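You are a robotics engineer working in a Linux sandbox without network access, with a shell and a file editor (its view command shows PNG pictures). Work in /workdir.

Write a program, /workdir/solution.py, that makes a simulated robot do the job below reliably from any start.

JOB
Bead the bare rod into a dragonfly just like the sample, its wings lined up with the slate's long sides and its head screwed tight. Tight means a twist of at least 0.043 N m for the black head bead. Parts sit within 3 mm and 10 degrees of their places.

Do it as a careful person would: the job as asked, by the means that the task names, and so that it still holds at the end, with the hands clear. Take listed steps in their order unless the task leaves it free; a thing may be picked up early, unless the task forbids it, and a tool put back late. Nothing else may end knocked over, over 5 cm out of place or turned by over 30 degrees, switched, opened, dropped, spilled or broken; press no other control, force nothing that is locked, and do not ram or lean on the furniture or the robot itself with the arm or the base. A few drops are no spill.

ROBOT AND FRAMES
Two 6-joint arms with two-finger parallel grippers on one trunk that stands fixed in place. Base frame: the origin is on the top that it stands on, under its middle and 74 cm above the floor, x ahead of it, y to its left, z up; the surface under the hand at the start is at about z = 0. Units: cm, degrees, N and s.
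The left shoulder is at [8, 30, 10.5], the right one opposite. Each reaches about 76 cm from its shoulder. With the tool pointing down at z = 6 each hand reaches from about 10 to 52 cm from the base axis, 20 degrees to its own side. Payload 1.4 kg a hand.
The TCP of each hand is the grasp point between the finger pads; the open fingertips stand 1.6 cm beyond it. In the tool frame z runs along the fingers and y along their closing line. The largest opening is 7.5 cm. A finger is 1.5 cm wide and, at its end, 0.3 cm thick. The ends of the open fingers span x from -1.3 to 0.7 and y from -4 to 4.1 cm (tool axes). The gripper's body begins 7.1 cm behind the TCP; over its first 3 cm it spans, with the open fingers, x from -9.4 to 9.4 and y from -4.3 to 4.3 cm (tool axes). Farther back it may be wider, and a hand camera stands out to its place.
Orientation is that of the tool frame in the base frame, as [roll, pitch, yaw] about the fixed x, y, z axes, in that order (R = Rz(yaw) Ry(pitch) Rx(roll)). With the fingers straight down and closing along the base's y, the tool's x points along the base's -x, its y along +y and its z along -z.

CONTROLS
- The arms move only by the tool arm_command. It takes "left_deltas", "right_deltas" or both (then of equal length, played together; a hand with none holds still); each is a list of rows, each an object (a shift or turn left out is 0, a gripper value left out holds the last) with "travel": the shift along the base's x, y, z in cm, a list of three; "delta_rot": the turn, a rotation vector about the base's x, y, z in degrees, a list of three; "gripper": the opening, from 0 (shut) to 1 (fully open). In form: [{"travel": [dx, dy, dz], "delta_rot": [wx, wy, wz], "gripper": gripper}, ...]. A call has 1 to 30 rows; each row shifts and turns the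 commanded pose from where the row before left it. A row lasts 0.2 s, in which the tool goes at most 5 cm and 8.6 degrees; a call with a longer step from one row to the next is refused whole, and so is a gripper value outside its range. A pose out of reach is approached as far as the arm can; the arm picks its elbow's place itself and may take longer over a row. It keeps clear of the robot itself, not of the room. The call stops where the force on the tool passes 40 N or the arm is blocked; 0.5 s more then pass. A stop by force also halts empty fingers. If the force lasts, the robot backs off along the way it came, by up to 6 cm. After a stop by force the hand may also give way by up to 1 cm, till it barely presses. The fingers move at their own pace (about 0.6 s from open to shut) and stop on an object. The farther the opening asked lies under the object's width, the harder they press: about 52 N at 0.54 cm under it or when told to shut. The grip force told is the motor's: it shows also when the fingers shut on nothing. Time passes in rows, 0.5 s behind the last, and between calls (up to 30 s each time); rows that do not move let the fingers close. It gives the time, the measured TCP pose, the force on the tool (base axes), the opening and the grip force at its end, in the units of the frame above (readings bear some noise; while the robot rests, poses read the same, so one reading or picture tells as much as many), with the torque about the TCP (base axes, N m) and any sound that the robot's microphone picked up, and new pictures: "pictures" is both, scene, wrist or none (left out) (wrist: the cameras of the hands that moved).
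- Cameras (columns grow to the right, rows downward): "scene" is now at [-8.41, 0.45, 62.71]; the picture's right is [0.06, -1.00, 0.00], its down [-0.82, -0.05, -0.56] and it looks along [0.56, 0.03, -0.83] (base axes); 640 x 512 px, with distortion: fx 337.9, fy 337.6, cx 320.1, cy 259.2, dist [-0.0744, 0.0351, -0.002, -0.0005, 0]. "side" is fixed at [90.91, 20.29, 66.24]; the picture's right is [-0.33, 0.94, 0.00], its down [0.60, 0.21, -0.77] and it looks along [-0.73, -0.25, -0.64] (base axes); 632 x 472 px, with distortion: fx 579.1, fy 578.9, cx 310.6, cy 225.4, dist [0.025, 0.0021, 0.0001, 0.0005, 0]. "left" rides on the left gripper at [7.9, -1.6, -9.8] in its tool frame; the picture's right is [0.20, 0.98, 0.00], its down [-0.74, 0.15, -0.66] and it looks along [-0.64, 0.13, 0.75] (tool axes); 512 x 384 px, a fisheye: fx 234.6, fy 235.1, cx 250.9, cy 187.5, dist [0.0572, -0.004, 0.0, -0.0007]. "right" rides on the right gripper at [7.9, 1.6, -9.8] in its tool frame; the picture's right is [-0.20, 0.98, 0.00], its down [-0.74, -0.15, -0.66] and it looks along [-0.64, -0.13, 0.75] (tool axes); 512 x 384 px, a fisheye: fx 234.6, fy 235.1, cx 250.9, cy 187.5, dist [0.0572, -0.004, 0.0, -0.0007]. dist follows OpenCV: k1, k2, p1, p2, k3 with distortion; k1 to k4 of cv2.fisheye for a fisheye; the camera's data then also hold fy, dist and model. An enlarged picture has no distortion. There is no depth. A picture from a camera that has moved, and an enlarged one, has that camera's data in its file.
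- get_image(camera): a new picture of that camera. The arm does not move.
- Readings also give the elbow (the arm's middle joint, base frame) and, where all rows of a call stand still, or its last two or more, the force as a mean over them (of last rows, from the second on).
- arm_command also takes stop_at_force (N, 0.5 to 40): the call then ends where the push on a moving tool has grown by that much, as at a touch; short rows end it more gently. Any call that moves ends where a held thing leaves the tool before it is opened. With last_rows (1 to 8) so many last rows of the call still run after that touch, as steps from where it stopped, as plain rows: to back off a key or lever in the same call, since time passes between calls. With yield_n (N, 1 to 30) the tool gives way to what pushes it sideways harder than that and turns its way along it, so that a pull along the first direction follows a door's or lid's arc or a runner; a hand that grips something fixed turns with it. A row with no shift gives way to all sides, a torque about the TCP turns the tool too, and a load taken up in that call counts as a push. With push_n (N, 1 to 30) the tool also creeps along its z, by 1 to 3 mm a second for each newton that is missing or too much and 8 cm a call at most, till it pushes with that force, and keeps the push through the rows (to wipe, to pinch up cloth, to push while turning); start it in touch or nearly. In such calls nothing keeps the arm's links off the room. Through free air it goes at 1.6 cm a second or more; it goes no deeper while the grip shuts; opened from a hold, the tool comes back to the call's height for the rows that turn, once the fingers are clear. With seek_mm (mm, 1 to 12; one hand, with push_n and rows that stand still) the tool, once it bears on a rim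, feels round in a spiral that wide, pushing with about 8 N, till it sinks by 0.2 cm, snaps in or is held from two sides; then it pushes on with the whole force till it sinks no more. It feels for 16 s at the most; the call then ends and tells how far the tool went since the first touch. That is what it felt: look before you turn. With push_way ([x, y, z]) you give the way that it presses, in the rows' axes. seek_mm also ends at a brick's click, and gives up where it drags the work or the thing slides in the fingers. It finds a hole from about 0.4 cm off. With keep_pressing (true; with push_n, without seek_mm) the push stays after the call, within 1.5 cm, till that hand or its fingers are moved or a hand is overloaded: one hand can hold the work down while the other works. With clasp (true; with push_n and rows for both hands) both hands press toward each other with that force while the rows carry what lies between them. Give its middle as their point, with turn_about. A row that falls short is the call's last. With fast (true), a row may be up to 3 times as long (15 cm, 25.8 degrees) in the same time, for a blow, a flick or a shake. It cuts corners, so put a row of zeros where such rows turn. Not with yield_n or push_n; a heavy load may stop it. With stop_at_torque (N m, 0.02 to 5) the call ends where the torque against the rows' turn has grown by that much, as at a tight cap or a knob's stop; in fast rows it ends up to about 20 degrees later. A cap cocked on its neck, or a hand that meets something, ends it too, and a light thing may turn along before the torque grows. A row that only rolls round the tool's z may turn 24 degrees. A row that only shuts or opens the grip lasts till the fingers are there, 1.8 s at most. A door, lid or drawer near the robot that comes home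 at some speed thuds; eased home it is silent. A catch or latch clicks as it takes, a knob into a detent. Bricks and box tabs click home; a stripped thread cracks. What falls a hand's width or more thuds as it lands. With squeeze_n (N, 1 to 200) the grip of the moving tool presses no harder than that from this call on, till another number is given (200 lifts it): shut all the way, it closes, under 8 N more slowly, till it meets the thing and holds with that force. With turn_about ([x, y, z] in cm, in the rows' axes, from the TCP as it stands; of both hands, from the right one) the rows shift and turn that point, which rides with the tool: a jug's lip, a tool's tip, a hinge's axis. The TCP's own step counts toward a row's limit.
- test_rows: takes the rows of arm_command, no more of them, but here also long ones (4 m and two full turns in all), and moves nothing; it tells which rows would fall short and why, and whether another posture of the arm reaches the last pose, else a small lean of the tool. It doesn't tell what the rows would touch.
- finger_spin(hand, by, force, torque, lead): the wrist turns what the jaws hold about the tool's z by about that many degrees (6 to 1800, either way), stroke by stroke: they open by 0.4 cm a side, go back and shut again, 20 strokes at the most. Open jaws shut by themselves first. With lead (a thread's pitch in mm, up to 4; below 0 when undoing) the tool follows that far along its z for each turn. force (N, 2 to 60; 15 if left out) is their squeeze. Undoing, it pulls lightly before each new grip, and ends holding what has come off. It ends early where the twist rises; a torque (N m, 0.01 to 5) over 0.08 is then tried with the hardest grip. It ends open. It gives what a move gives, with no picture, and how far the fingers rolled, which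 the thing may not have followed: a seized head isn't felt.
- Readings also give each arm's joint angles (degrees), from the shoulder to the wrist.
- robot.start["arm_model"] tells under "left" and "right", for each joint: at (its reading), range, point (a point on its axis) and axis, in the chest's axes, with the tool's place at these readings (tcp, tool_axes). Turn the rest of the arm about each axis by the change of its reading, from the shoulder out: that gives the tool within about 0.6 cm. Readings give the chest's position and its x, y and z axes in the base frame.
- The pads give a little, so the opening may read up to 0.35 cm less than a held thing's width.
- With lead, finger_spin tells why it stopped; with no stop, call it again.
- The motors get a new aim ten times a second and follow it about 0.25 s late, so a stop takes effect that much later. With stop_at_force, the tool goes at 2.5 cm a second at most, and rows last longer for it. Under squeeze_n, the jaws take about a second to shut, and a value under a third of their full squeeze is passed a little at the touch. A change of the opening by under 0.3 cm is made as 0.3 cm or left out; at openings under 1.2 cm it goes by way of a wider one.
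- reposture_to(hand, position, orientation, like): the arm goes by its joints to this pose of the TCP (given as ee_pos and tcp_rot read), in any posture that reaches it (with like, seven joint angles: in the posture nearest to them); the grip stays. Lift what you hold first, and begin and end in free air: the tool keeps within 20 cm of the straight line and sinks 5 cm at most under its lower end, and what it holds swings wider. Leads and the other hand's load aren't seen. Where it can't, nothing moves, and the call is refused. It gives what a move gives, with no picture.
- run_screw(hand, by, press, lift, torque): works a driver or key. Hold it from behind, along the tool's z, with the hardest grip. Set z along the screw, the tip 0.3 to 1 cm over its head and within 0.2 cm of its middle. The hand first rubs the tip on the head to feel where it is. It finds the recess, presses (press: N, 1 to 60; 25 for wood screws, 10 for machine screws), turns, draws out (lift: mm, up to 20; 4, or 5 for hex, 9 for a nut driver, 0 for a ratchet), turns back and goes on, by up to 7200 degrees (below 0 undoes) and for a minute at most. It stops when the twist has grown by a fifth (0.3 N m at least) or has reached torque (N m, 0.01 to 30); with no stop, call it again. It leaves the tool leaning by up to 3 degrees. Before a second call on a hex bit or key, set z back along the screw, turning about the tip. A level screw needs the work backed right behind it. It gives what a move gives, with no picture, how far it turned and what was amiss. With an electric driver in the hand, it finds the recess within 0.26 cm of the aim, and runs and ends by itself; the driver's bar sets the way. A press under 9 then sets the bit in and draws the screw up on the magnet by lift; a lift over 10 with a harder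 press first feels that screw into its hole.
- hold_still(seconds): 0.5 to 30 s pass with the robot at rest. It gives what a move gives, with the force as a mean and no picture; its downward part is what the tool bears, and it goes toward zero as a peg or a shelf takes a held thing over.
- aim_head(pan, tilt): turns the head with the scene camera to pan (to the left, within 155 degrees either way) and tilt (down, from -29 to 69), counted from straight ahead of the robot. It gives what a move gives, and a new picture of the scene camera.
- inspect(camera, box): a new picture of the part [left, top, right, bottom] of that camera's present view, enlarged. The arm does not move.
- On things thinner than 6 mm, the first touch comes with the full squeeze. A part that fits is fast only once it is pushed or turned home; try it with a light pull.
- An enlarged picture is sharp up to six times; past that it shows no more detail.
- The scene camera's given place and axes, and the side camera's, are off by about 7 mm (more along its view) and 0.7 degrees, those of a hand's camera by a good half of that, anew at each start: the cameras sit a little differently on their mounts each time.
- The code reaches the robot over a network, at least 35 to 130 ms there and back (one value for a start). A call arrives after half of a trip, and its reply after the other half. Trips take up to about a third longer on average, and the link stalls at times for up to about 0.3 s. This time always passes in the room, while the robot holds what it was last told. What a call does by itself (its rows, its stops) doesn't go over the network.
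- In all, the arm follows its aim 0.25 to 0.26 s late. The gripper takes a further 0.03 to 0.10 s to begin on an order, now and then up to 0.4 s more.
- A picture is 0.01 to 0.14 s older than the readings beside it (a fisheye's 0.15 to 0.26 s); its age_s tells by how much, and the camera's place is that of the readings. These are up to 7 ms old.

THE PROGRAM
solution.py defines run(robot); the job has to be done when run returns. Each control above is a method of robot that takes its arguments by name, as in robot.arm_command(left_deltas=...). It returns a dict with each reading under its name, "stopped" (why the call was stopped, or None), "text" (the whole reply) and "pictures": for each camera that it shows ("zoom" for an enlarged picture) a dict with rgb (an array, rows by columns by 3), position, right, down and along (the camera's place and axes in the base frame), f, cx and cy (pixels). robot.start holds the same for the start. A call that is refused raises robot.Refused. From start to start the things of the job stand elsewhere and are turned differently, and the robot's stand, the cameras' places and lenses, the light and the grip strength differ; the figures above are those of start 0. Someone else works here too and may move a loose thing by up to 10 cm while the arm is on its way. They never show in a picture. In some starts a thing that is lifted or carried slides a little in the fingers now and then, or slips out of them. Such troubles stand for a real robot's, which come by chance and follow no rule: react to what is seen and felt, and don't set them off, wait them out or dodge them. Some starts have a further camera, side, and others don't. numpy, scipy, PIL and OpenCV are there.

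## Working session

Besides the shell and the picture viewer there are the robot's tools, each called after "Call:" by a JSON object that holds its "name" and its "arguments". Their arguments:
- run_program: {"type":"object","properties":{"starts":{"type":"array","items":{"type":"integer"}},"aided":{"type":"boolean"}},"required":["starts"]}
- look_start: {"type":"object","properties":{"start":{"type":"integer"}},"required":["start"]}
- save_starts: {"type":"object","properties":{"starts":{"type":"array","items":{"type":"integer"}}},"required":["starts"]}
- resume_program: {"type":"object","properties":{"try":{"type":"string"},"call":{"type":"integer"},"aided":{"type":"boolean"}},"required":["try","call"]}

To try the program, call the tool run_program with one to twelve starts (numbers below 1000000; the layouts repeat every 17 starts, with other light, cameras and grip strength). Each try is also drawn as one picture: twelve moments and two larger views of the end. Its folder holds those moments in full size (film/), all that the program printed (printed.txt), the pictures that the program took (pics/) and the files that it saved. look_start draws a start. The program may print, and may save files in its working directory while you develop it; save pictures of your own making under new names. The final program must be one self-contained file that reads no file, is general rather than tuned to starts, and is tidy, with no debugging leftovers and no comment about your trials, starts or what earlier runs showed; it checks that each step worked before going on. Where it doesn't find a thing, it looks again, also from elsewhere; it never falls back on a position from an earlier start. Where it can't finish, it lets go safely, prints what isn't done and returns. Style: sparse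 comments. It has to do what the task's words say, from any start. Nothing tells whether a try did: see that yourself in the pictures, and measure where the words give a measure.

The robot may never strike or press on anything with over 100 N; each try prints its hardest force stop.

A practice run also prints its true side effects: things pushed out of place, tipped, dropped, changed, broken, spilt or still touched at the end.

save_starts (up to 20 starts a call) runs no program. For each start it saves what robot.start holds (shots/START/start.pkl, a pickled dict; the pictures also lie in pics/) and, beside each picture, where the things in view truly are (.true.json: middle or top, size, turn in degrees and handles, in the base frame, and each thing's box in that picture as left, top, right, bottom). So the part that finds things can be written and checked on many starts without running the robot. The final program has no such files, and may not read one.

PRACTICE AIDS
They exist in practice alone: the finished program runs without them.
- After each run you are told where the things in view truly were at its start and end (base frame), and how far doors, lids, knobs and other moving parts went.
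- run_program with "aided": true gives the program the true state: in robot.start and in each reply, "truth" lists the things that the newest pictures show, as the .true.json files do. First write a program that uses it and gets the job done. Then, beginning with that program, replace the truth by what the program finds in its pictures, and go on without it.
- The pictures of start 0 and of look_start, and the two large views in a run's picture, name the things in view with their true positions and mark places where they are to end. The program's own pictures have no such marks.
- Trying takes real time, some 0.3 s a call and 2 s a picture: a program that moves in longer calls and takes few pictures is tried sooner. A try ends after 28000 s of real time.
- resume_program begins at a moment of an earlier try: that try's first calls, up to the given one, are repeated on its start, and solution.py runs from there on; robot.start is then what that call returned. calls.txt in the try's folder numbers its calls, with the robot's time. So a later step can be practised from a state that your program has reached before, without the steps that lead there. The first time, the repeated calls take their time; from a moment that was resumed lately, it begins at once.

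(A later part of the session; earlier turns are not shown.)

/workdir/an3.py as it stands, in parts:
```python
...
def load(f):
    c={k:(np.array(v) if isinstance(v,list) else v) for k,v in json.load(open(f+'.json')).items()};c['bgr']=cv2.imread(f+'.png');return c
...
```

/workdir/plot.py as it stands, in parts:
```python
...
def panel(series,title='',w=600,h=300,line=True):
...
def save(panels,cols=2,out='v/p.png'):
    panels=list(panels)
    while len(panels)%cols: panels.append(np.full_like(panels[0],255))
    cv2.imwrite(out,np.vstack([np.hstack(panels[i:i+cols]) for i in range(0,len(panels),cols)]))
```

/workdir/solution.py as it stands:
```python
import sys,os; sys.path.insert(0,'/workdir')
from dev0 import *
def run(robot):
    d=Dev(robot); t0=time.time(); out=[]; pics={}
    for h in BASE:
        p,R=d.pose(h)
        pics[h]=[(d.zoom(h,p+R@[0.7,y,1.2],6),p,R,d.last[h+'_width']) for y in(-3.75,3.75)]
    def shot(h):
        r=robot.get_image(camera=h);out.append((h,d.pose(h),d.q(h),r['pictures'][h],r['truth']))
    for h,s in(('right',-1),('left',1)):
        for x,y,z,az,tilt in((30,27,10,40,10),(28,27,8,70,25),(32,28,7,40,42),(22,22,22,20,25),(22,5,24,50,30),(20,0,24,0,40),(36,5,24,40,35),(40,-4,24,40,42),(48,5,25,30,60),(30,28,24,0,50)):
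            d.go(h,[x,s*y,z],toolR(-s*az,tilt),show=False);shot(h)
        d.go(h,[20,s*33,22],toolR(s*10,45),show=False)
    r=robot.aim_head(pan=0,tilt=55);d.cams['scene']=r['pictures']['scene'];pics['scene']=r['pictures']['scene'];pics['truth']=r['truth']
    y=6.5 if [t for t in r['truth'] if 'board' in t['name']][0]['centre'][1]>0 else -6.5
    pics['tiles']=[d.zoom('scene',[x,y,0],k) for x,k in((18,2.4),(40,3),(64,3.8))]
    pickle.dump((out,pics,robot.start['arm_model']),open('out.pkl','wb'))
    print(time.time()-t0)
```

View /workdir/v/m.png

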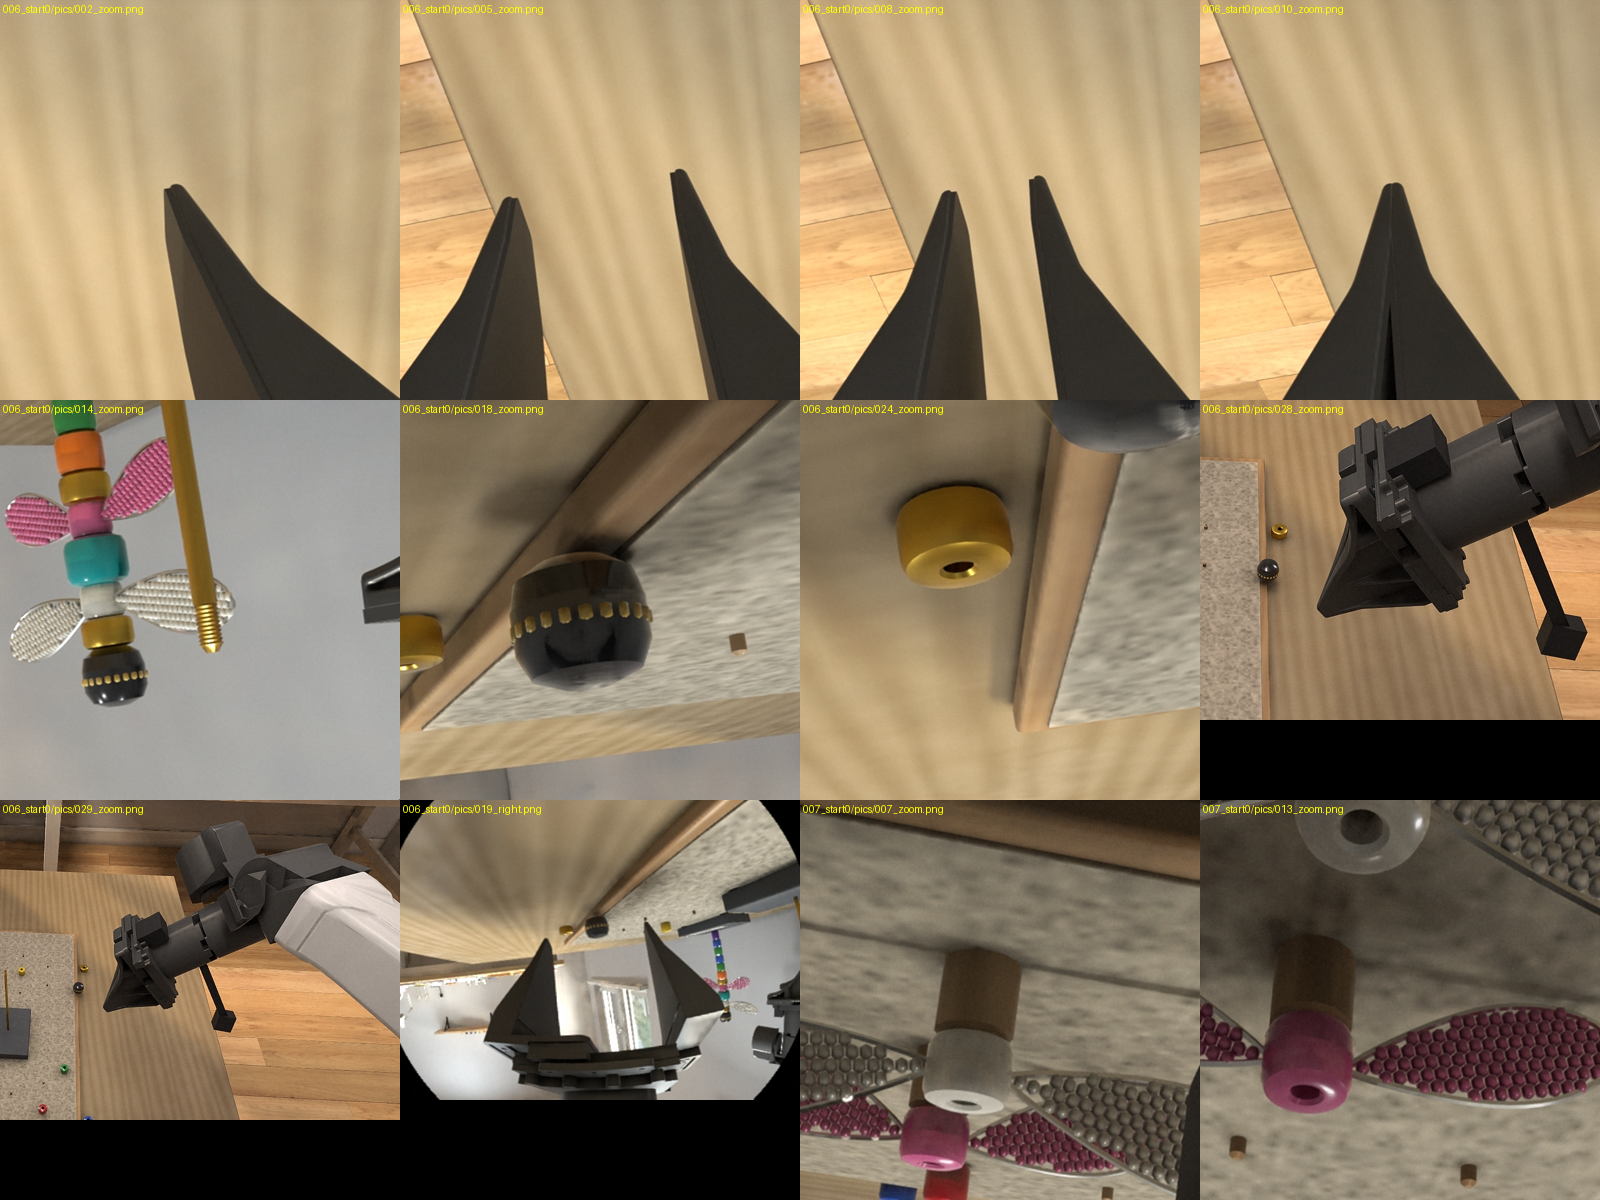

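```bash
cd /workdir && cat > lay.py <<'EOF'
import json,glob,numpy as np
def truth(s):
    out={}
    for f in glob.glob(f'/workdir/shots/{s}/pics/*.true.json'):
        for t in json.load(open(f))['things']: out[(t['name'],tuple(t['centre']))]=t
    return list(out.values())
if __name__=='__main__':
  for s in range(17):
    T=truth(s); b=[t for t in T if 'board' in t['name']][0]
    line=f"{s} board{b['centre'][:2]} {b['yaw']} n={len(T)}:"
    for t in T:
        if any(k in t['name'] for k in('board','stand','sample')):continue
        c=t['centre'];rr=np.hypot(c[0]-6,c[1]+30);rl=np.hypot(c[0]-6,c[1]-30)
        if min(rr,rl)>60 or t['tilt'] not in(0,180) or ('head' in t['name'] and t['tilt']) or ('wing' in t['name'] and abs(t['foot_top_z'][0]-1.3)>.05 and 'pink' in t['name']):
            line+=f" | {t['name'].split()[0]} {c} t{t['tilt']} y{t['yaw']:.0f} R{rr:.0f} L{rl:.0f}"
    print(line)
EOF
python lay.py; wc runs/00[2-5]*/printed.txt; head -c 2500 runs/004_start0/printed.txt; python -c "
import pickle
for s in (0,7):
  d=pickle.load(open(f'shots/{s}/start.pkl','rb'));print(d['arm_model']['left'],d['chest position'])"
```

```text
0 board[37.5, 6.5] 0.0 n=16:
1 board[39.1, 6.0] 0.0 n=16: | gold [64.8, 5.1, 1.5] t0 y-20 R68 L64
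2 board[37.5, 6.5] 0.0 n=16: | pink [38.3, 13.8, 2.2] t0 y10 R54 L36 | gold [71.3, 4.5, 0.5] t180 y-130 R74 L70
3 board[37.5, 6.5] 0.0 n=16: | pink [21.7, 20.9, 1.7] t7 y-165 R53 L18 | gold [65.4, 3.2, 1.5] t0 y-44 R68 L65
4 board[42.2, 5.5] 2.0 n=16: | purple [61.8, 5.0, 1.8] t0 y117 R66 L61 | green [63.1, 0.1, 1.7] t0 y-98 R65 L64 | pink [22.4, 6.8, 2.2] t0 y20 R40 L28
5 board[42.5, -6.5] 180.0 n=16: | green [65.5, -6.0, 1.7] t0 y-5 R64 L70 | pink [64.8, -22.6, 1.7] t7 y45 R59 L79
6 board[42.5, 6.5] 0.0 n=16: | gold [63.0, -10.8, 0.5] t180 y111 R60 L70 | black [74.9, 2.5, 1.0] t0 y85 R76 L74
7 board[37.6, 6.3] -1.0 n=16: | pink [33.8, 19.9, 1.7] t7 y-52 R57 L30 | black [66.6, 7.6, 2.0] t0 y-153 R71 L65
8 board[37.5, 6.5] 0.0 n=16: | pink [38.7, 21.1, 1.7] t7 y127 R61 L34
9 board[37.5, 6.5] 0.0 n=16: | pink [23.5, 23.0, 1.2] t0 y179 R56 L19 | large [30.4, -9.2, 1.1] t32 y-35 R32 L46
10 board[37.5, 6.5] 0.0 n=16: | green [18.7, -12.1, 0.7] t90 y9 R22 L44 | green [67.6, 8.0, 1.7] t0 y75 R72 L65 | black [45.2, -11.1, 1.0] t180 y-33 R44 L57
11 board[43.1, 5.9] 2.0 n=16: | purple [62.1, 8.0, 1.8] t0 y-154 R68 L60 | green [41.8, -13.4, 0.7] t90 y-179 R39 L56 | pink [38.8, 21.2, 1.7] t7 y-144 R61 L34 | black [64.2, -10.1, 1.0] t90 y10 R62 L71
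12 board[39.9, 6.3] 0.0 n=16:
13 board[38.6, 5.5] 0.0 n=16: | blue [42.7, 23.8, 0.7] t90 y-150 R65 L37 | green [62.1, 2.7, 1.7] t0 y-18 R65 L62 | pink [35.6, 12.1, 2.2] t0 y168 R51 L35
14 board[37.5, 6.5] 0.0 n=16: | green [67.8, 4.1, 1.7] t0 y-59 R71 L67 | pink [18.0, 21.4, 1.7] t7 y21 R53 L15 | gold [64.4, 8.8, 1.5] t0 y40 R70 L62
15 board[37.5, 6.5] 0.0 n=16: | gold [36.6, 21.9, 0.8] t90 y179 R60 L32 | pink [18.8, 21.3, 1.2] t0 y-179 R53 L15 | gold [66.3, 4.6, 1.5] t0 y175 R70 L65
16 board[40.0, 7.1] -3.0 n=16: | pink [30.7, 9.2, 2.2] t0 y104 R46 L32 | gold [69.1, -1.7, 1.5] t0 y-39 R69 L71
   52   554  4172 runs/002_start0/printed.txt
   72  2441 12733 runs/003_start0/printed.txt
    3    93   469 runs/004_start0/printed.txt
   40   734  3924 runs/005_start0/printed.txt
  167  3822 21298 total
r cmd [ 36. -26.  23.] err [-0.44  0.19  0.19] [0.387 1.103 1.304] q [  9.7 -14.4  97.4  60.4  94.7   7. ] F [1.3, -0.3, 3.5] [0.02, 0.09, 0.07] w 1.47 0.0  
r cmd [37.5  5.5 24. ] err [0.5  0.26 0.66] [ 1.432 -1.101 -1.691] q [48.4 26.2 49.8 64.1 90.9  1.4] F [-3.3, -3.1, -4.3] [0.01, -0.05, -0.1] w 1.47 0.0  
r cmd [37.5  5.5 22.5] err [ 0.06 -0.15 -1.04] [-1.836  1.548 -0.976] q [48.4 26.  56.  62.4 90.7  0.8] F [3.9, 5.7, 3.6] [-0.05, 0.03, -0.11] w 1.47 0.1  
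{'at': [0.58, 25.2, 0.0, 76.19, 79.32, 89.35, 0.76], 'range': [[-148.0, 173.0], [-88.0, 118.0], [0.0, 0.0], [2.0, 175.0], [-88.0, 88.0], [2.0, 178.0], [-118.0, 118.0]], 'point': [[6.0, 30.0, -4.09], [8.0, 29.98, 0.0], [8.0, 29.98, 0.0], [19.24, 29.86, 23.89], [44.44, 29.61, 24.94], [48.3, 29.57, 17.49], [44.31, 29.57, 14.01]], 'axis': [[0.0, 0.0, -1.0], [0.0102, 0.9999, 0.0], [0.0, 0.0, 0.0], [0.0102, 0.9999, 0.0], [0.0102, 0.9999, 0.0], [0.9999, -0.0102, -0.0124], [0.0125, 0.0112, 0.9999]], 'slides': [False, False, False, False, False, False, False], 'tcp': [39.74, 29.41, 0.96], 'tool_axes': [[-0.9999, -0.0031, 0.0125], [-0.0032, 0.9999, -0.0112], [-0.0125, -0.0112, -0.9999]]} [-0.01, 0.0, 10.5]
{'at': [0.45, 25.27, 0.0, 76.88, 78.59, 89.33, 0.77], 'range': [[-148.0, 173.0], [-88.0, 118.0], [0.0, 0.0], [2.0, 175.0], [-88.0, 88.0], [2.0, 178.0], [-118.0, 118.0]], 'point': [[6.0, 30.0, -4.09], [8.0, 29.98, 0.0], [8.0, 29.98, 0.0], [19.27, 29.89, 23.88], [44.48, 29.7, 24.59], [48.34, 29.67, 17.14], [44.34, 29.66, 13.66]], 'axis': [[0.0, 0.0, -1.0], [0.0078, 1.0, 0.0], [0.0, 0.0, 0.0], [0.0078, 1.0, 0.0], [0.0078, 1.0, 0.0], [0.9999, -0.0078, -0.013], [0.013, 0.0115, 0.9998]], 'slides': [False, False, False, False, False, False, False], 'tcp': [39.77, 29.48, 0.62], 'tool_axes': [[-0.9999, -0.0056, 0.0131], [-0.0057, 0.9999, -0.0115], [-0.013, -0.0115, -0.9998]]} [-0.01, -0.01, 10.51]
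```

```bash
mkdir -p /workdir/src /workdir/exp && cd /workdir && cat > src/a_geom.py <<'EOF'
"""Threads beads and wings on the bare rod as on the sample, and screws the head on."""
from dataclasses import dataclass, field

import cv2
import numpy as np
from scipy.optimize import least_squares
from scipy.spatial.transform import Rotation

# ---------------------------------------------------------------- geometry (cm, degrees)

X, Y, Z = np.eye(3)
norm = np.linalg.norm


def unit(v):
    v = np.asarray(v, float)
    return v / (norm(v, axis=-1, keepdims=True) + 1e-12)


def turn(vector):
    return Rotation.from_rotvec(vector, degrees=True).as_matrix()


def turn_of(matrix):
    return Rotation.from_matrix(matrix).as_rotvec(degrees=True)


def turn_between(a, b):
    return turn(unit(np.cross(a, b)) * angle(a, b))


def angle(a, b):
    return np.degrees(np.arccos(np.clip(np.sum(unit(a) * unit(b), -1), -1, 1)))


def bearing(v):
    return np.degrees(np.arctan2(v[1], v[0]))


def heading(degrees):
    return turn(Z * degrees) @ X


def wrap(degrees, period=360):
    return (degrees + period / 2) % period - period / 2


def attitude(azimuth, tilt, roll=0):
    """Tool axes for fingers that lean forward by tilt, toward azimuth."""
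    return turn(Z * azimuth) @ turn(-Y * tilt) @ np.diag([-1., 1, -1]) @ turn(Z * roll)


@dataclass
class Pose:
    p: np.ndarray
    R: np.ndarray

    def __matmul__(self, other):
        return Pose(self.out(other.p), self.R @ other.R)

    def out(self, points):
        return np.asarray(points) @ self.R.T + self.p

    def into(self, points):
        return (np.asarray(points) - self.p) @ self.R

    def inverse(self):
        return Pose(-self.p @ self.R, self.R.T)

    def shifted(self, by):
        return Pose(self.p + by, self.R)

    def turned(self, R, about):
        return Pose(about + R @ (self.p - about), R @ self.R)


class Chain:
    """Kinematics of one arm, for many postures at once."""
    USED = [0, 1, 3, 4, 5, 6]

    def __init__(self, model, chest):
        self.at = np.array(model['at'])[self.USED]
        self.low, self.high = np.array(model['range'], float)[self.USED].T + [[3], [-3]]
        self.low[2] = 22
        self.points = chest.out(np.array(model['point'])[self.USED])
        self.axes = unit(np.array(model['axis'])[self.USED]) @ chest.R.T
        self.skews = np.array([np.cross(np.eye(3), a) for a in self.axes])
        self.tool = chest @ Pose(np.array(model['tcp']), turn(turn_of(np.array(model['tool_axes']).T)))
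        self.base = self.points[0]

    def forward(self, q):
        """Tool places, tool axes, joint places and joint axes."""
        a = np.radians(np.atleast_2d(q) - self.at)[:, :, None, None]
        steps = np.eye(3) + np.sin(a) * self.skews + (1 - np.cos(a)) * (self.skews @ self.skews)
        R, t = np.tile(np.eye(3), (len(a), 1, 1)), np.zeros((len(a), 3))
        joints, axes = [], []
        for i in range(6):
            joints.append(R @ self.points[i] + t)
            axes.append(R @ self.axes[i])
            R = R @ steps[:, i]
            t = joints[-1] - R @ self.points[i]
        return R @ self.tool.p + t, R @ self.tool.R, np.stack(joints, 1), np.stack(axes, 1)

    def pose(self, q):
        p, R, _, _ = self.forward(q)
        return Pose(p[0], R[0])

    def solve(self, poses, seed=None):
        """Joint angles for each pose, and whether they reach it."""
        goal_p, goal_R = np.array([g.p for g in poses]), np.array([g.R for g in poses])
        q = np.zeros((len(poses), 6)) + ([0, 35, 75, 40, 90, 0] if seed is None else seed)
        if seed is None:
            wrists = goal_p + goal_R @ self.tool.into(self.points[5]) - self.base
            q[:, 0] = self.at[0] + self.axes[0, 2] * bearing(wrists.T)
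        left, busy = np.zeros(len(q)), np.arange(len(q))
        for _ in range(30):
            p, R, joints, axes = self.forward(q[busy])
            error = np.hstack([goal_p[busy] - p, 20 * np.radians(turn_of(goal_R[busy] @ R.transpose(0, 2, 1)))])
            left[busy] = norm(error, axis=1)
            Jt = np.concatenate([np.cross(axes, p[:, None] - joints), 20 * axes], 2)
            step = np.degrees(np.linalg.solve(Jt @ Jt.transpose(0, 2, 1) + 0.2 * np.eye(6), Jt @ error[..., None]))[..., 0]
            step *= 20 / np.maximum(20, np.abs(step).max(1, keepdims=True))
            q[busy] = np.clip(q[busy] + step, self.low, self.high)
            busy = busy[left[busy] > 0.002]
            if not len(busy):
                break
        return q, left < 0.05

EOF
cat > build.py <<'EOF'
import glob,sys
src='\n'.join(open(f).read().rstrip('\n')+'\n\n' for f in sorted(glob.glob('/workdir/src/*.py'))).rstrip('\n')+'\n'
open('/workdir/lib.py','w').write(src)
extra=''.join('\n\n'+open(f).read() for f in sys.argv[1:])
open('/workdir/solution.py','w').write(src+extra)
compile(src+extra,'solution.py','exec')
EOF
cat > exp/e1.py <<'EOF'
import pickle
np.set_printoptions(precision=2,suppress=True,linewidth=170)
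class A0:
    def __init__(s,robot,h):
        s.r=robot;s.h=h;st=robot.start
        s.c=Chain(st['arm_model'][h],Pose(np.array(st['chest position']),np.array(st['chest axes']).T))
        s.read(st);s.aim=s.q.copy();s.log=[]
    def read(s,r):
        s.last=r;s.q=np.array(r[s.h+'_joint angles'])[Chain.USED];s.p=np.array(r[s.h+'_ee_pos'])
    def rows(s,qs):
        p,R,_,_=s.c.forward(np.vstack([s.aim]+list(qs)));s.aim=np.array(qs[-1])
        return [{'travel':list(p[i+1]-p[i]),'delta_rot':list(turn_of(R[i+1]@R[i].T))} for i in range(len(qs))]
def run(robot):
    A=[A0(robot,'left'),A0(robot,'right')]
    def play(tag,Q):
        r=robot.arm_command(**{a.h+'_deltas':a.rows(q) for a,q in zip(A,Q)})
        for a,q in zip(A,Q): a.read(r);a.log.append((tag,np.array(q),a.q.copy(),a.p.copy(),r[a.h+'_wrist_force'],r[a.h+'_wrist_torque']))
    G=[A[0].c.solve([Pose(np.array([37.5,5.5,24]),attitude(-38,35))])[0][0],A[1].c.solve([Pose(np.array([50,-20,6]),attitude(13,35))])[0][0]]
    play('go',[np.linspace(a.q,g+[0,-20,0,0,0,0],12) for a,g in zip(A,G)])
    play('go',[np.linspace(a.aim,g,8) for a,g in zip(A,G)])
    db=np.array([.35,1.4,1,1.3,.75,.8]);rng=np.random.default_rng(0)
    for j in range(5):
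        e=np.eye(6)[j]
        for k in range(14):
            s=rng.choice([-1,1]);amp=db[j]+rng.uniform(-.2,1.4)*(.5 if j==0 else 1)
            play(('pulse',j,s*amp),[[a.q+e*s*amp,a.q+e*s*amp,a.q,a.q] for a in A])
        for k in range(10):
            s=rng.choice([-1,1]);amp=db[j]+rng.uniform(-.3,1.)*(.5 if j==0 else 1)
            play(('step',j,s*amp),[[a.q+e*s*amp]*3 for a in A])
        play('go',[[g]*3 for g in G])
    pickle.dump([a.log for a in A],open('log.pkl','wb'))
EOF
python build.py exp/e1.py && cat plot.py && python -c "
from lib import *
import pickle,time
d=pickle.load(open('shots/0/start.pkl','rb'))
for h in('left','right'):
  c=Chain(d['arm_model'][h],Pose(np.array(d['chest position']),np.eye(3)))
  t=time.time();q,ok=c.solve([Pose(np.array([37.5,5.5,20]),attitude(a,35)) for a in range(-120,121,20)]);print(time.time()-t);print(np.c_[range(-120,121,20),q.round(),ok])
"
```

```text
import numpy as np, cv2
COL=[(200,0,0),(0,0,220),(0,150,0),(0,140,255),(160,0,160),(0,0,0),(150,150,0)]
def panel(series,title='',w=600,h=300,line=True):
    im=np.full((h,w,3),255,np.uint8)
    series=[(np.arange(len(s)),np.array(s)) if not isinstance(s,tuple) else (np.array(s[0]),np.array(s[1])) for s in series]
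    X=np.concatenate([s[0] for s in series]);Y=np.concatenate([s[1] for s in series])
    x0,x1,y0,y1=np.nanmin(X),np.nanmax(X)+1e-9,np.nanmin(Y),np.nanmax(Y)+1e-9
    f=lambda x,y:(int(45+(x-x0)/(x1-x0)*(w-55)),int(h-20-(y-y0)/(y1-y0)*(h-40)))
    for y in np.linspace(y0,y1,5):
        cv2.line(im,f(x0,y),f(x1,y),(225,225,225));cv2.putText(im,f'{y:.2f}',(0,f(x0,y)[1]),0,.35,(0,0,0))
    for x in np.linspace(x0,x1,6): cv2.putText(im,f'{x:.2f}',(f(x,y0)[0]-15,h-4),0,.35,(0,0,0))
    if y0<0<y1: cv2.line(im,f(x0,0),f(x1,0),(120,120,120))
    for (xs,ys),c in zip(series,COL*5):
        p=[f(x,y) for x,y in zip(xs,ys) if np.isfinite(y)]
        for a in p: cv2.circle(im,a,2,c,-1)
        if line:
            for a,b in zip(p,p[1:]): cv2.line(im,a,b,c,1,cv2.LINE_AA)
    cv2.putText(im,title,(60,12),0,.45,(0,0,0));return im
def save(panels,cols=2,out='v/p.png'):
    panels=list(panels)
    while len(panels)%cols: panels.append(np.full_like(panels[0],255))
    cv2.imwrite(out,np.vstack([np.hstack(panels[i:i+cols]) for i in range(0,len(panels),cols)]))
0.012934684753417969
[[-120.   29.   38.   29.   85.   55.  -91.    0.]
 [-100.   30.   22.   62.   82.   57.  -66.    1.]
 [ -80.   31.   14.   74.   67.   65.  -43.    1.]
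 [ -60.   34.    9.   82.   57.   76.  -22.    1.]
 [ -40.   37.    7.   84.   54.   89.   -2.    1.]
 [ -20.   41.    8.   83.   56.  102.   17.    1.]
 [   0.   44.   12.   76.   64.  113.   38.    1.]
 [  20.   46.   20.   65.   79.  122.   61.    1.]
 [  40.   46.   33.   43.   85.  125.   86.    0.]
 [  60.   46.   56.   22.   85.  123.  109.    0.]
 [  80.   46.   66.   22.   85.  121.  115.    0.]
 [ 100.   46.   72.   22.   85.  118.  115.    0.]
 [ 120.   45.   76.   22.   85.  114.  115.    0.]]
0.01628899574279785
[[-120.   51.   88.   22.   85.  106.  115.    0.]
 [-100.   53.   86.   22.   85.  112.  115.    0.]
 [ -80.   54.   83.   22.   85.  117.  115.    0.]
 [ -60.   55.   78.   22.   85.  122.  115.    0.]
 [ -40.   56.   69.   22.   85.  125.   96.    0.]
 [ -20.   55.   62.   22.   85.  124.   72.    0.]
 [   0.   54.   40.   35.   83.  118.   49.    1.]
 [  20.   52.   30.   53.   67.  108.   27.    1.]
 [  40.   50.   26.   60.   60.   95.    8.    1.]
 [  60.   47.   26.   59.   61.   82.  -11.    1.]
 [  80.   44.   31.   51.   68.   70.  -31.    1.]
 [ 100.   42.   43.   29.   85.   61.  -52.    0.]
 [ 120.   41.   64.   22.   85.   56.  -76.    0.]]
```

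Call:
{"name": "run_program", "arguments": {"starts": [0,12], "aided": true}}

```text
start 0: the program ran to its end; ended at 166 s after 127 calls; force stops 0; side effects: none; picture: runs/009_start0/film.png
truly, at the start (base frame, cm): slate rod stand middle [37.5, 5.5, 9.5], turned 0.0 degrees; purple bead middle [34.8, 16.5, 1.8], turned -140.0 degrees; blue bead middle [30.2, 15.1, 1.7], turned 86.0 degrees; green bead middle [15.2, -8.9, 0.7], turned 28.0 degrees; blue bead middle [20.8, -9.1, 0.7], turned -78.0 degrees; green bead middle [30.1, -5.1, 1.7], turned 141.0 degrees; orange bead middle [28.3, 9.4, 1.7], turned -74.0 degrees; gold spacer bead middle [30.6, 23.4, 0.5], turned 61.0 degrees; pink wing pair middle [20.5, 10.5, 2.4], turned 0.0 degrees; large teal bead middle [11.3, 6.5, 1.8], turned 95.0 degrees; white wing pair middle [20.5, 16.0, 3.5], turned 0.0 degrees; gold spacer bead middle [57.0, -9.4, 0.5], turned -136.0 degrees; black head bead middle [49.8, -7.9, 2.0], turned 129.0 degrees; sample dragonfly middle [54.0, 15.5, 10.2], turned 0.0 degrees; cream bead board middle [37.5, 6.5, 1.5], turned 0.0 degrees; yellow bead middle [54.0, 4.0, 1.7], turned 0.0 degrees
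truly, at the end (base frame, cm): slate rod stand middle [37.5, 5.5, 9.5], turned 0.0 degrees; purple bead middle [34.8, 16.5, 1.8], turned -140.0 degrees; blue bead middle [30.2, 15.1, 1.7], turned 86.0 degrees; green bead middle [15.2, -8.9, 0.7], turned 28.0 degrees; blue bead middle [20.8, -9.1, 0.7], turned -78.0 degrees; green bead middle [30.1, -5.1, 1.7], turned 141.0 degrees; orange bead middle [28.3, 9.4, 1.7], turned -74.0 degrees; gold spacer bead middle [30.6, 23.4, 0.5], turned 61.0 degrees; pink wing pair middle [20.5, 10.5, 2.4], turned 0.0 degrees; large teal bead middle [11.3, 6.5, 1.8], turned 95.0 degrees; white wing pair middle [20.5, 16.0, 3.5], turned 0.0 degrees; gold spacer bead middle [57.0, -9.4, 0.5], turned -136.0 degrees; black head bead middle [49.8, -7.9, 2.0], turned 129.0 degrees; cream bead board middle [37.5, 6.5, 1.5], turned 0.0 degrees; yellow bead middle [54.0, 4.0, 1.7], turned 0.0 degrees; sample dragonfly middle [54.0, 15.5, 10.2], turned 0.0 degrees

start 12: the program ran to its end; ended at 166 s after 127 calls; force stops 0; side effects: none; picture: runs/009_start12/film.png
truly, at the start (base frame, cm): slate rod stand middle [39.9, 5.3, 9.5], turned 0.0 degrees; purple bead middle [46.9, 12.4, 1.8], turned -116.0 degrees; blue bead middle [36.4, 17.5, 1.7], turned -91.0 degrees; green bead middle [16.3, -5.1, 1.7], turned 14.0 degrees; blue bead middle [25.2, -8.0, 1.7], turned 63.0 degrees; green bead middle [53.6, -7.7, 1.7], turned -25.0 degrees; orange bead middle [31.1, 7.8, 1.7], turned 161.0 degrees; gold spacer bead middle [17.8, 1.5, 1.5], turned 118.0 degrees; pink wing pair middle [22.9, 10.3, 2.4], turned 0.0 degrees; large teal bead middle [37.0, -7.3, 1.8], turned -108.0 degrees; white wing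 pair middle [22.9, 15.8, 3.5], turned 0.0 degrees; gold spacer bead middle [57.8, -2.0, 1.5], turned -132.0 degrees; black head bead middle [41.9, -2.7, 2.0], turned 0.0 degrees; sample dragonfly middle [56.4, 15.2, 10.2], turned 0.0 degrees; cream bead board middle [39.9, 6.3, 1.5], turned 0.0 degrees; yellow bead middle [56.4, 3.7, 1.7], turned 0.0 degrees
truly, at the end (base frame, cm): slate rod stand middle [39.9, 5.3, 9.5], turned 0.0 degrees; purple bead middle [46.9, 12.4, 1.8], turned -116.0 degrees; blue bead middle [36.4, 17.5, 1.7], turned -91.0 degrees; green bead middle [16.3, -5.1, 1.7], turned 14.0 degrees; blue bead middle [25.2, -8.0, 1.7], turned 63.0 degrees; green bead middle [53.6, -7.7, 1.7], turned -25.0 degrees; orange bead middle [31.1, 7.8, 1.7], turned 161.0 degrees; gold spacer bead middle [17.8, 1.5, 1.5], turned 118.0 degrees; pink wing pair middle [22.9, 10.3, 2.4], turned 0.0 degrees; large teal bead middle [37.0, -7.3, 1.8], turned -108.0 degrees; white wing pair middle [22.9, 15.8, 3.5], turned 0.0 degrees; gold spacer bead middle [57.8, -2.0, 1.5], turned -132.0 degrees; black head bead middle [41.9, -2.7, 2.0], turned 0.0 degrees; cream bead board middle [39.9, 6.3, 1.5], turned 0.0 degrees; yellow bead middle [56.4, 3.7, 1.7], turned 0.0 degrees; red bead middle [24.4, -1.7, 1.7], turned 0.0 degrees
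```

```bash
cd /workdir && cat > an7.py <<'EOF'
import pickle,numpy as np
from plot import *
np.set_printoptions(precision=2,suppress=True,linewidth=170)
L=[l for s in(0,12) for l in pickle.load(open(f'runs/009_start{s}/log.pkl','rb'))]
P=[]
for j in range(5):
  for kind in('pulse','step'):
    S=[];cross=[]
    for l in L:
        x=[];y=[]
        for a,b in zip(l,l[1:]):
            if b[0][0]==kind and b[0][1]==j: x.append(b[0][2]);y.append((b[2]-a[2])[j]);cross.append(b[2]-a[2])
        S.append((x,y))
    print(kind,j,'mean',np.mean(cross,0),'std',np.std(cross,0))
    P.append(panel(S,f'{kind} j{j+1}',w=500,h=220,line=False))
save(P)
for l in L[:1]:
    for e in l[2:122:5]:print(e[0],e[1][-1]-e[2],e[4],e[5])
EOF
python an7.py
```

```text
pulse 0 mean [ 0.03 -0.01 -0.    0.    0.    0.  ] std [0.15 0.03 0.02 0.03 0.05 0.03]
step 0 mean [ 0.03 -0.    0.    0.    0.    0.  ] std [0.25 0.02 0.03 0.   0.04 0.03]
pulse 1 mean [ 0.01 -0.2   0.02  0.01  0.    0.  ] std [0.07 0.79 0.14 0.08 0.06 0.04]
step 1 mean [ 0.    0.35  0.03 -0.   -0.    0.  ] std [0.07 0.61 0.15 0.12 0.06 0.03]
pulse 2 mean [-0.01  0.01 -0.08  0.02 -0.01 -0.  ] std [0.07 0.05 0.69 0.06 0.05 0.02]
step 2 mean [ 0.   -0.    0.05  0.01  0.    0.  ] std [0.07 0.04 0.98 0.03 0.06 0.03]
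pulse 3 mean [-0.   -0.    0.01  0.12 -0.    0.  ] std [0.07 0.01 0.06 0.68 0.06 0.03]
step 3 mean [-0.   -0.    0.    0.12 -0.    0.  ] std [0.07 0.03 0.04 0.97 0.04 0.05]
pulse 4 mean [-0.   -0.    0.01  0.    0.01  0.  ] std [0.06 0.03 0.05 0.02 0.46 0.  ]
step 4 mean [-0.01  0.    0.    0.    0.08  0.  ] std [0.06 0.02 0.03 0.03 0.64 0.03]
('pulse', 0, np.float64(0.4658293710110962)) [-0.1  0.   0.  -0.1 -0.1  0. ] [-1.0, 0.4, -1.1] [0.0, 0.01, 0.0]
('pulse', 0, np.float64(0.6848999931723382)) [ 0.   0.   0.  -0.1  0.   0. ] [-1.1, 0.4, -1.0] [-0.03, 0.0, 0.01]
('pulse', 0, np.float64(0.9405431378799092)) [-0.1  0.   0.   0.   0.1  0. ] [-0.6, -0.9, -0.7] [0.0, 0.02, 0.0]
('step', 0, np.float64(-0.6206731825232625)) [-0.52  0.    0.    0.    0.    0.  ] [0.0, -2.7, 1.2] [-0.02, 0.01, -0.01]
('step', 0, np.float64(0.45279892558641743)) [0.45 0.   0.   0.   0.   0.  ] [0.9, -0.8, 1.3] [-0.01, -0.01, -0.03]
('pulse', 1, np.float64(-2.6231805349584003)) [-0.2  0.6  0.   0.  -0.1  0. ] [-0.9, 1.6, -1.4] [-0.02, 0.0, 0.02]
('pulse', 1, np.float64(1.8265904008450577)) [ 0.  -0.9  0.   0.   0.   0. ] [-0.7, 1.1, -2.6] [-0.02, -0.03, 0.01]
('pulse', 1, np.float64(-2.6023747692971257)) [ 0.1  0.9  0.  -0.1  0.1  0. ] [-1.9, 0.7, -1.6] [0.02, -0.02, 0.03]
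('step', 1, np.float64(1.1676276913837325)) [0.1  1.17 0.   0.   0.   0.  ] [-0.6, 0.4, 1.4] [0.06, 0.01, -0.03]
('step', 1, np.float64(2.324747043658447)) [-0.1   1.12 -0.1   0.    0.    0.  ] [-0.1, 0.5, 1.9] [0.04, 0.08, 0.03]
('pulse', 2, np.float64(-2.3273447899051796)) [-0.1  0.   0.5  0.1 -0.1  0. ] [1.4, -1.5, 2.7] [0.0, 0.01, -0.01]
('pulse', 2, np.float64(2.012366152493266)) [-0.1  0.  -0.6  0.  -0.1  0. ] [-1.5, 2.2, -2.7] [-0.01, -0.03, 0.03]
('pulse', 2, np.float64(0.9838922132494483)) [ 0.   0.  -0.6  0.   0.   0. ] [-1.3, 0.2, -1.3] [-0.01, 0.03, 0.01]
('step', 2, np.float64(1.9443732334942525)) [0.   0.1  0.34 0.   0.   0.1 ] [2.5, -2.2, 2.9] [0.07, -0.04, -0.01]
('step', 2, np.float64(1.9005892077185105)) [-0.1  0.1  1.3  0.  -0.1  0. ] [0.1, -1.0, 3.1] [-0.02, -0.05, 0.02]
('pulse', 3, np.float64(2.2712099130504972)) [ 0.   0.   0.  -0.9 -0.1  0. ] [-0.4, 0.5, 0.0] [0.06, 0.05, 0.0]
('pulse', 3, np.float64(2.5865667532752097)) [-0.1  0.   0.  -1.4 -0.1  0. ] [-3.8, 1.9, -2.3] [0.05, 0.05, -0.04]
('pulse', 3, np.float64(-1.5141833490734915)) [ 0.   0.   0.   0.3 -0.1  0. ] [-0.5, 0.0, -1.1] [-0.01, -0.02, 0.01]
('step', 3, np.float64(-1.7203176528252482)) [ 0.1  -0.1   0.1  -1.62  0.    0.  ] [-3.0, 2.3, -4.0] [0.05, 0.07, 0.0]
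('step', 3, np.float64(1.4802257344191851)) [0.   0.   0.   0.68 0.   0.  ] [1.1, 0.8, -1.0] [-0.02, -0.05, -0.01]
('pulse', 4, np.float64(2.0059343386596753)) [ 0.   0.   0.   0.  -0.4  0. ] [-1.0, 0.3, -0.4] [0.04, 0.0, 0.0]
('pulse', 4, np.float64(-0.6758080594650238)) [0.  0.  0.  0.  0.2 0. ] [0.1, -0.5, 0.0] [0.01, -0.01, -0.02]
('pulse', 4, np.float64(-1.159232813297423)) [ 0.  -0.1  0.   0.   0.3  0. ] [-1.7, 1.4, -2.3] [-0.02, -0.05, 0.02]
('step', 4, np.float64(-1.5720562654461132)) [ 0.   -0.1   0.    0.   -0.37  0.  ] [-1.2, 1.5, -1.9] [0.01, -0.04, 0.01]
```

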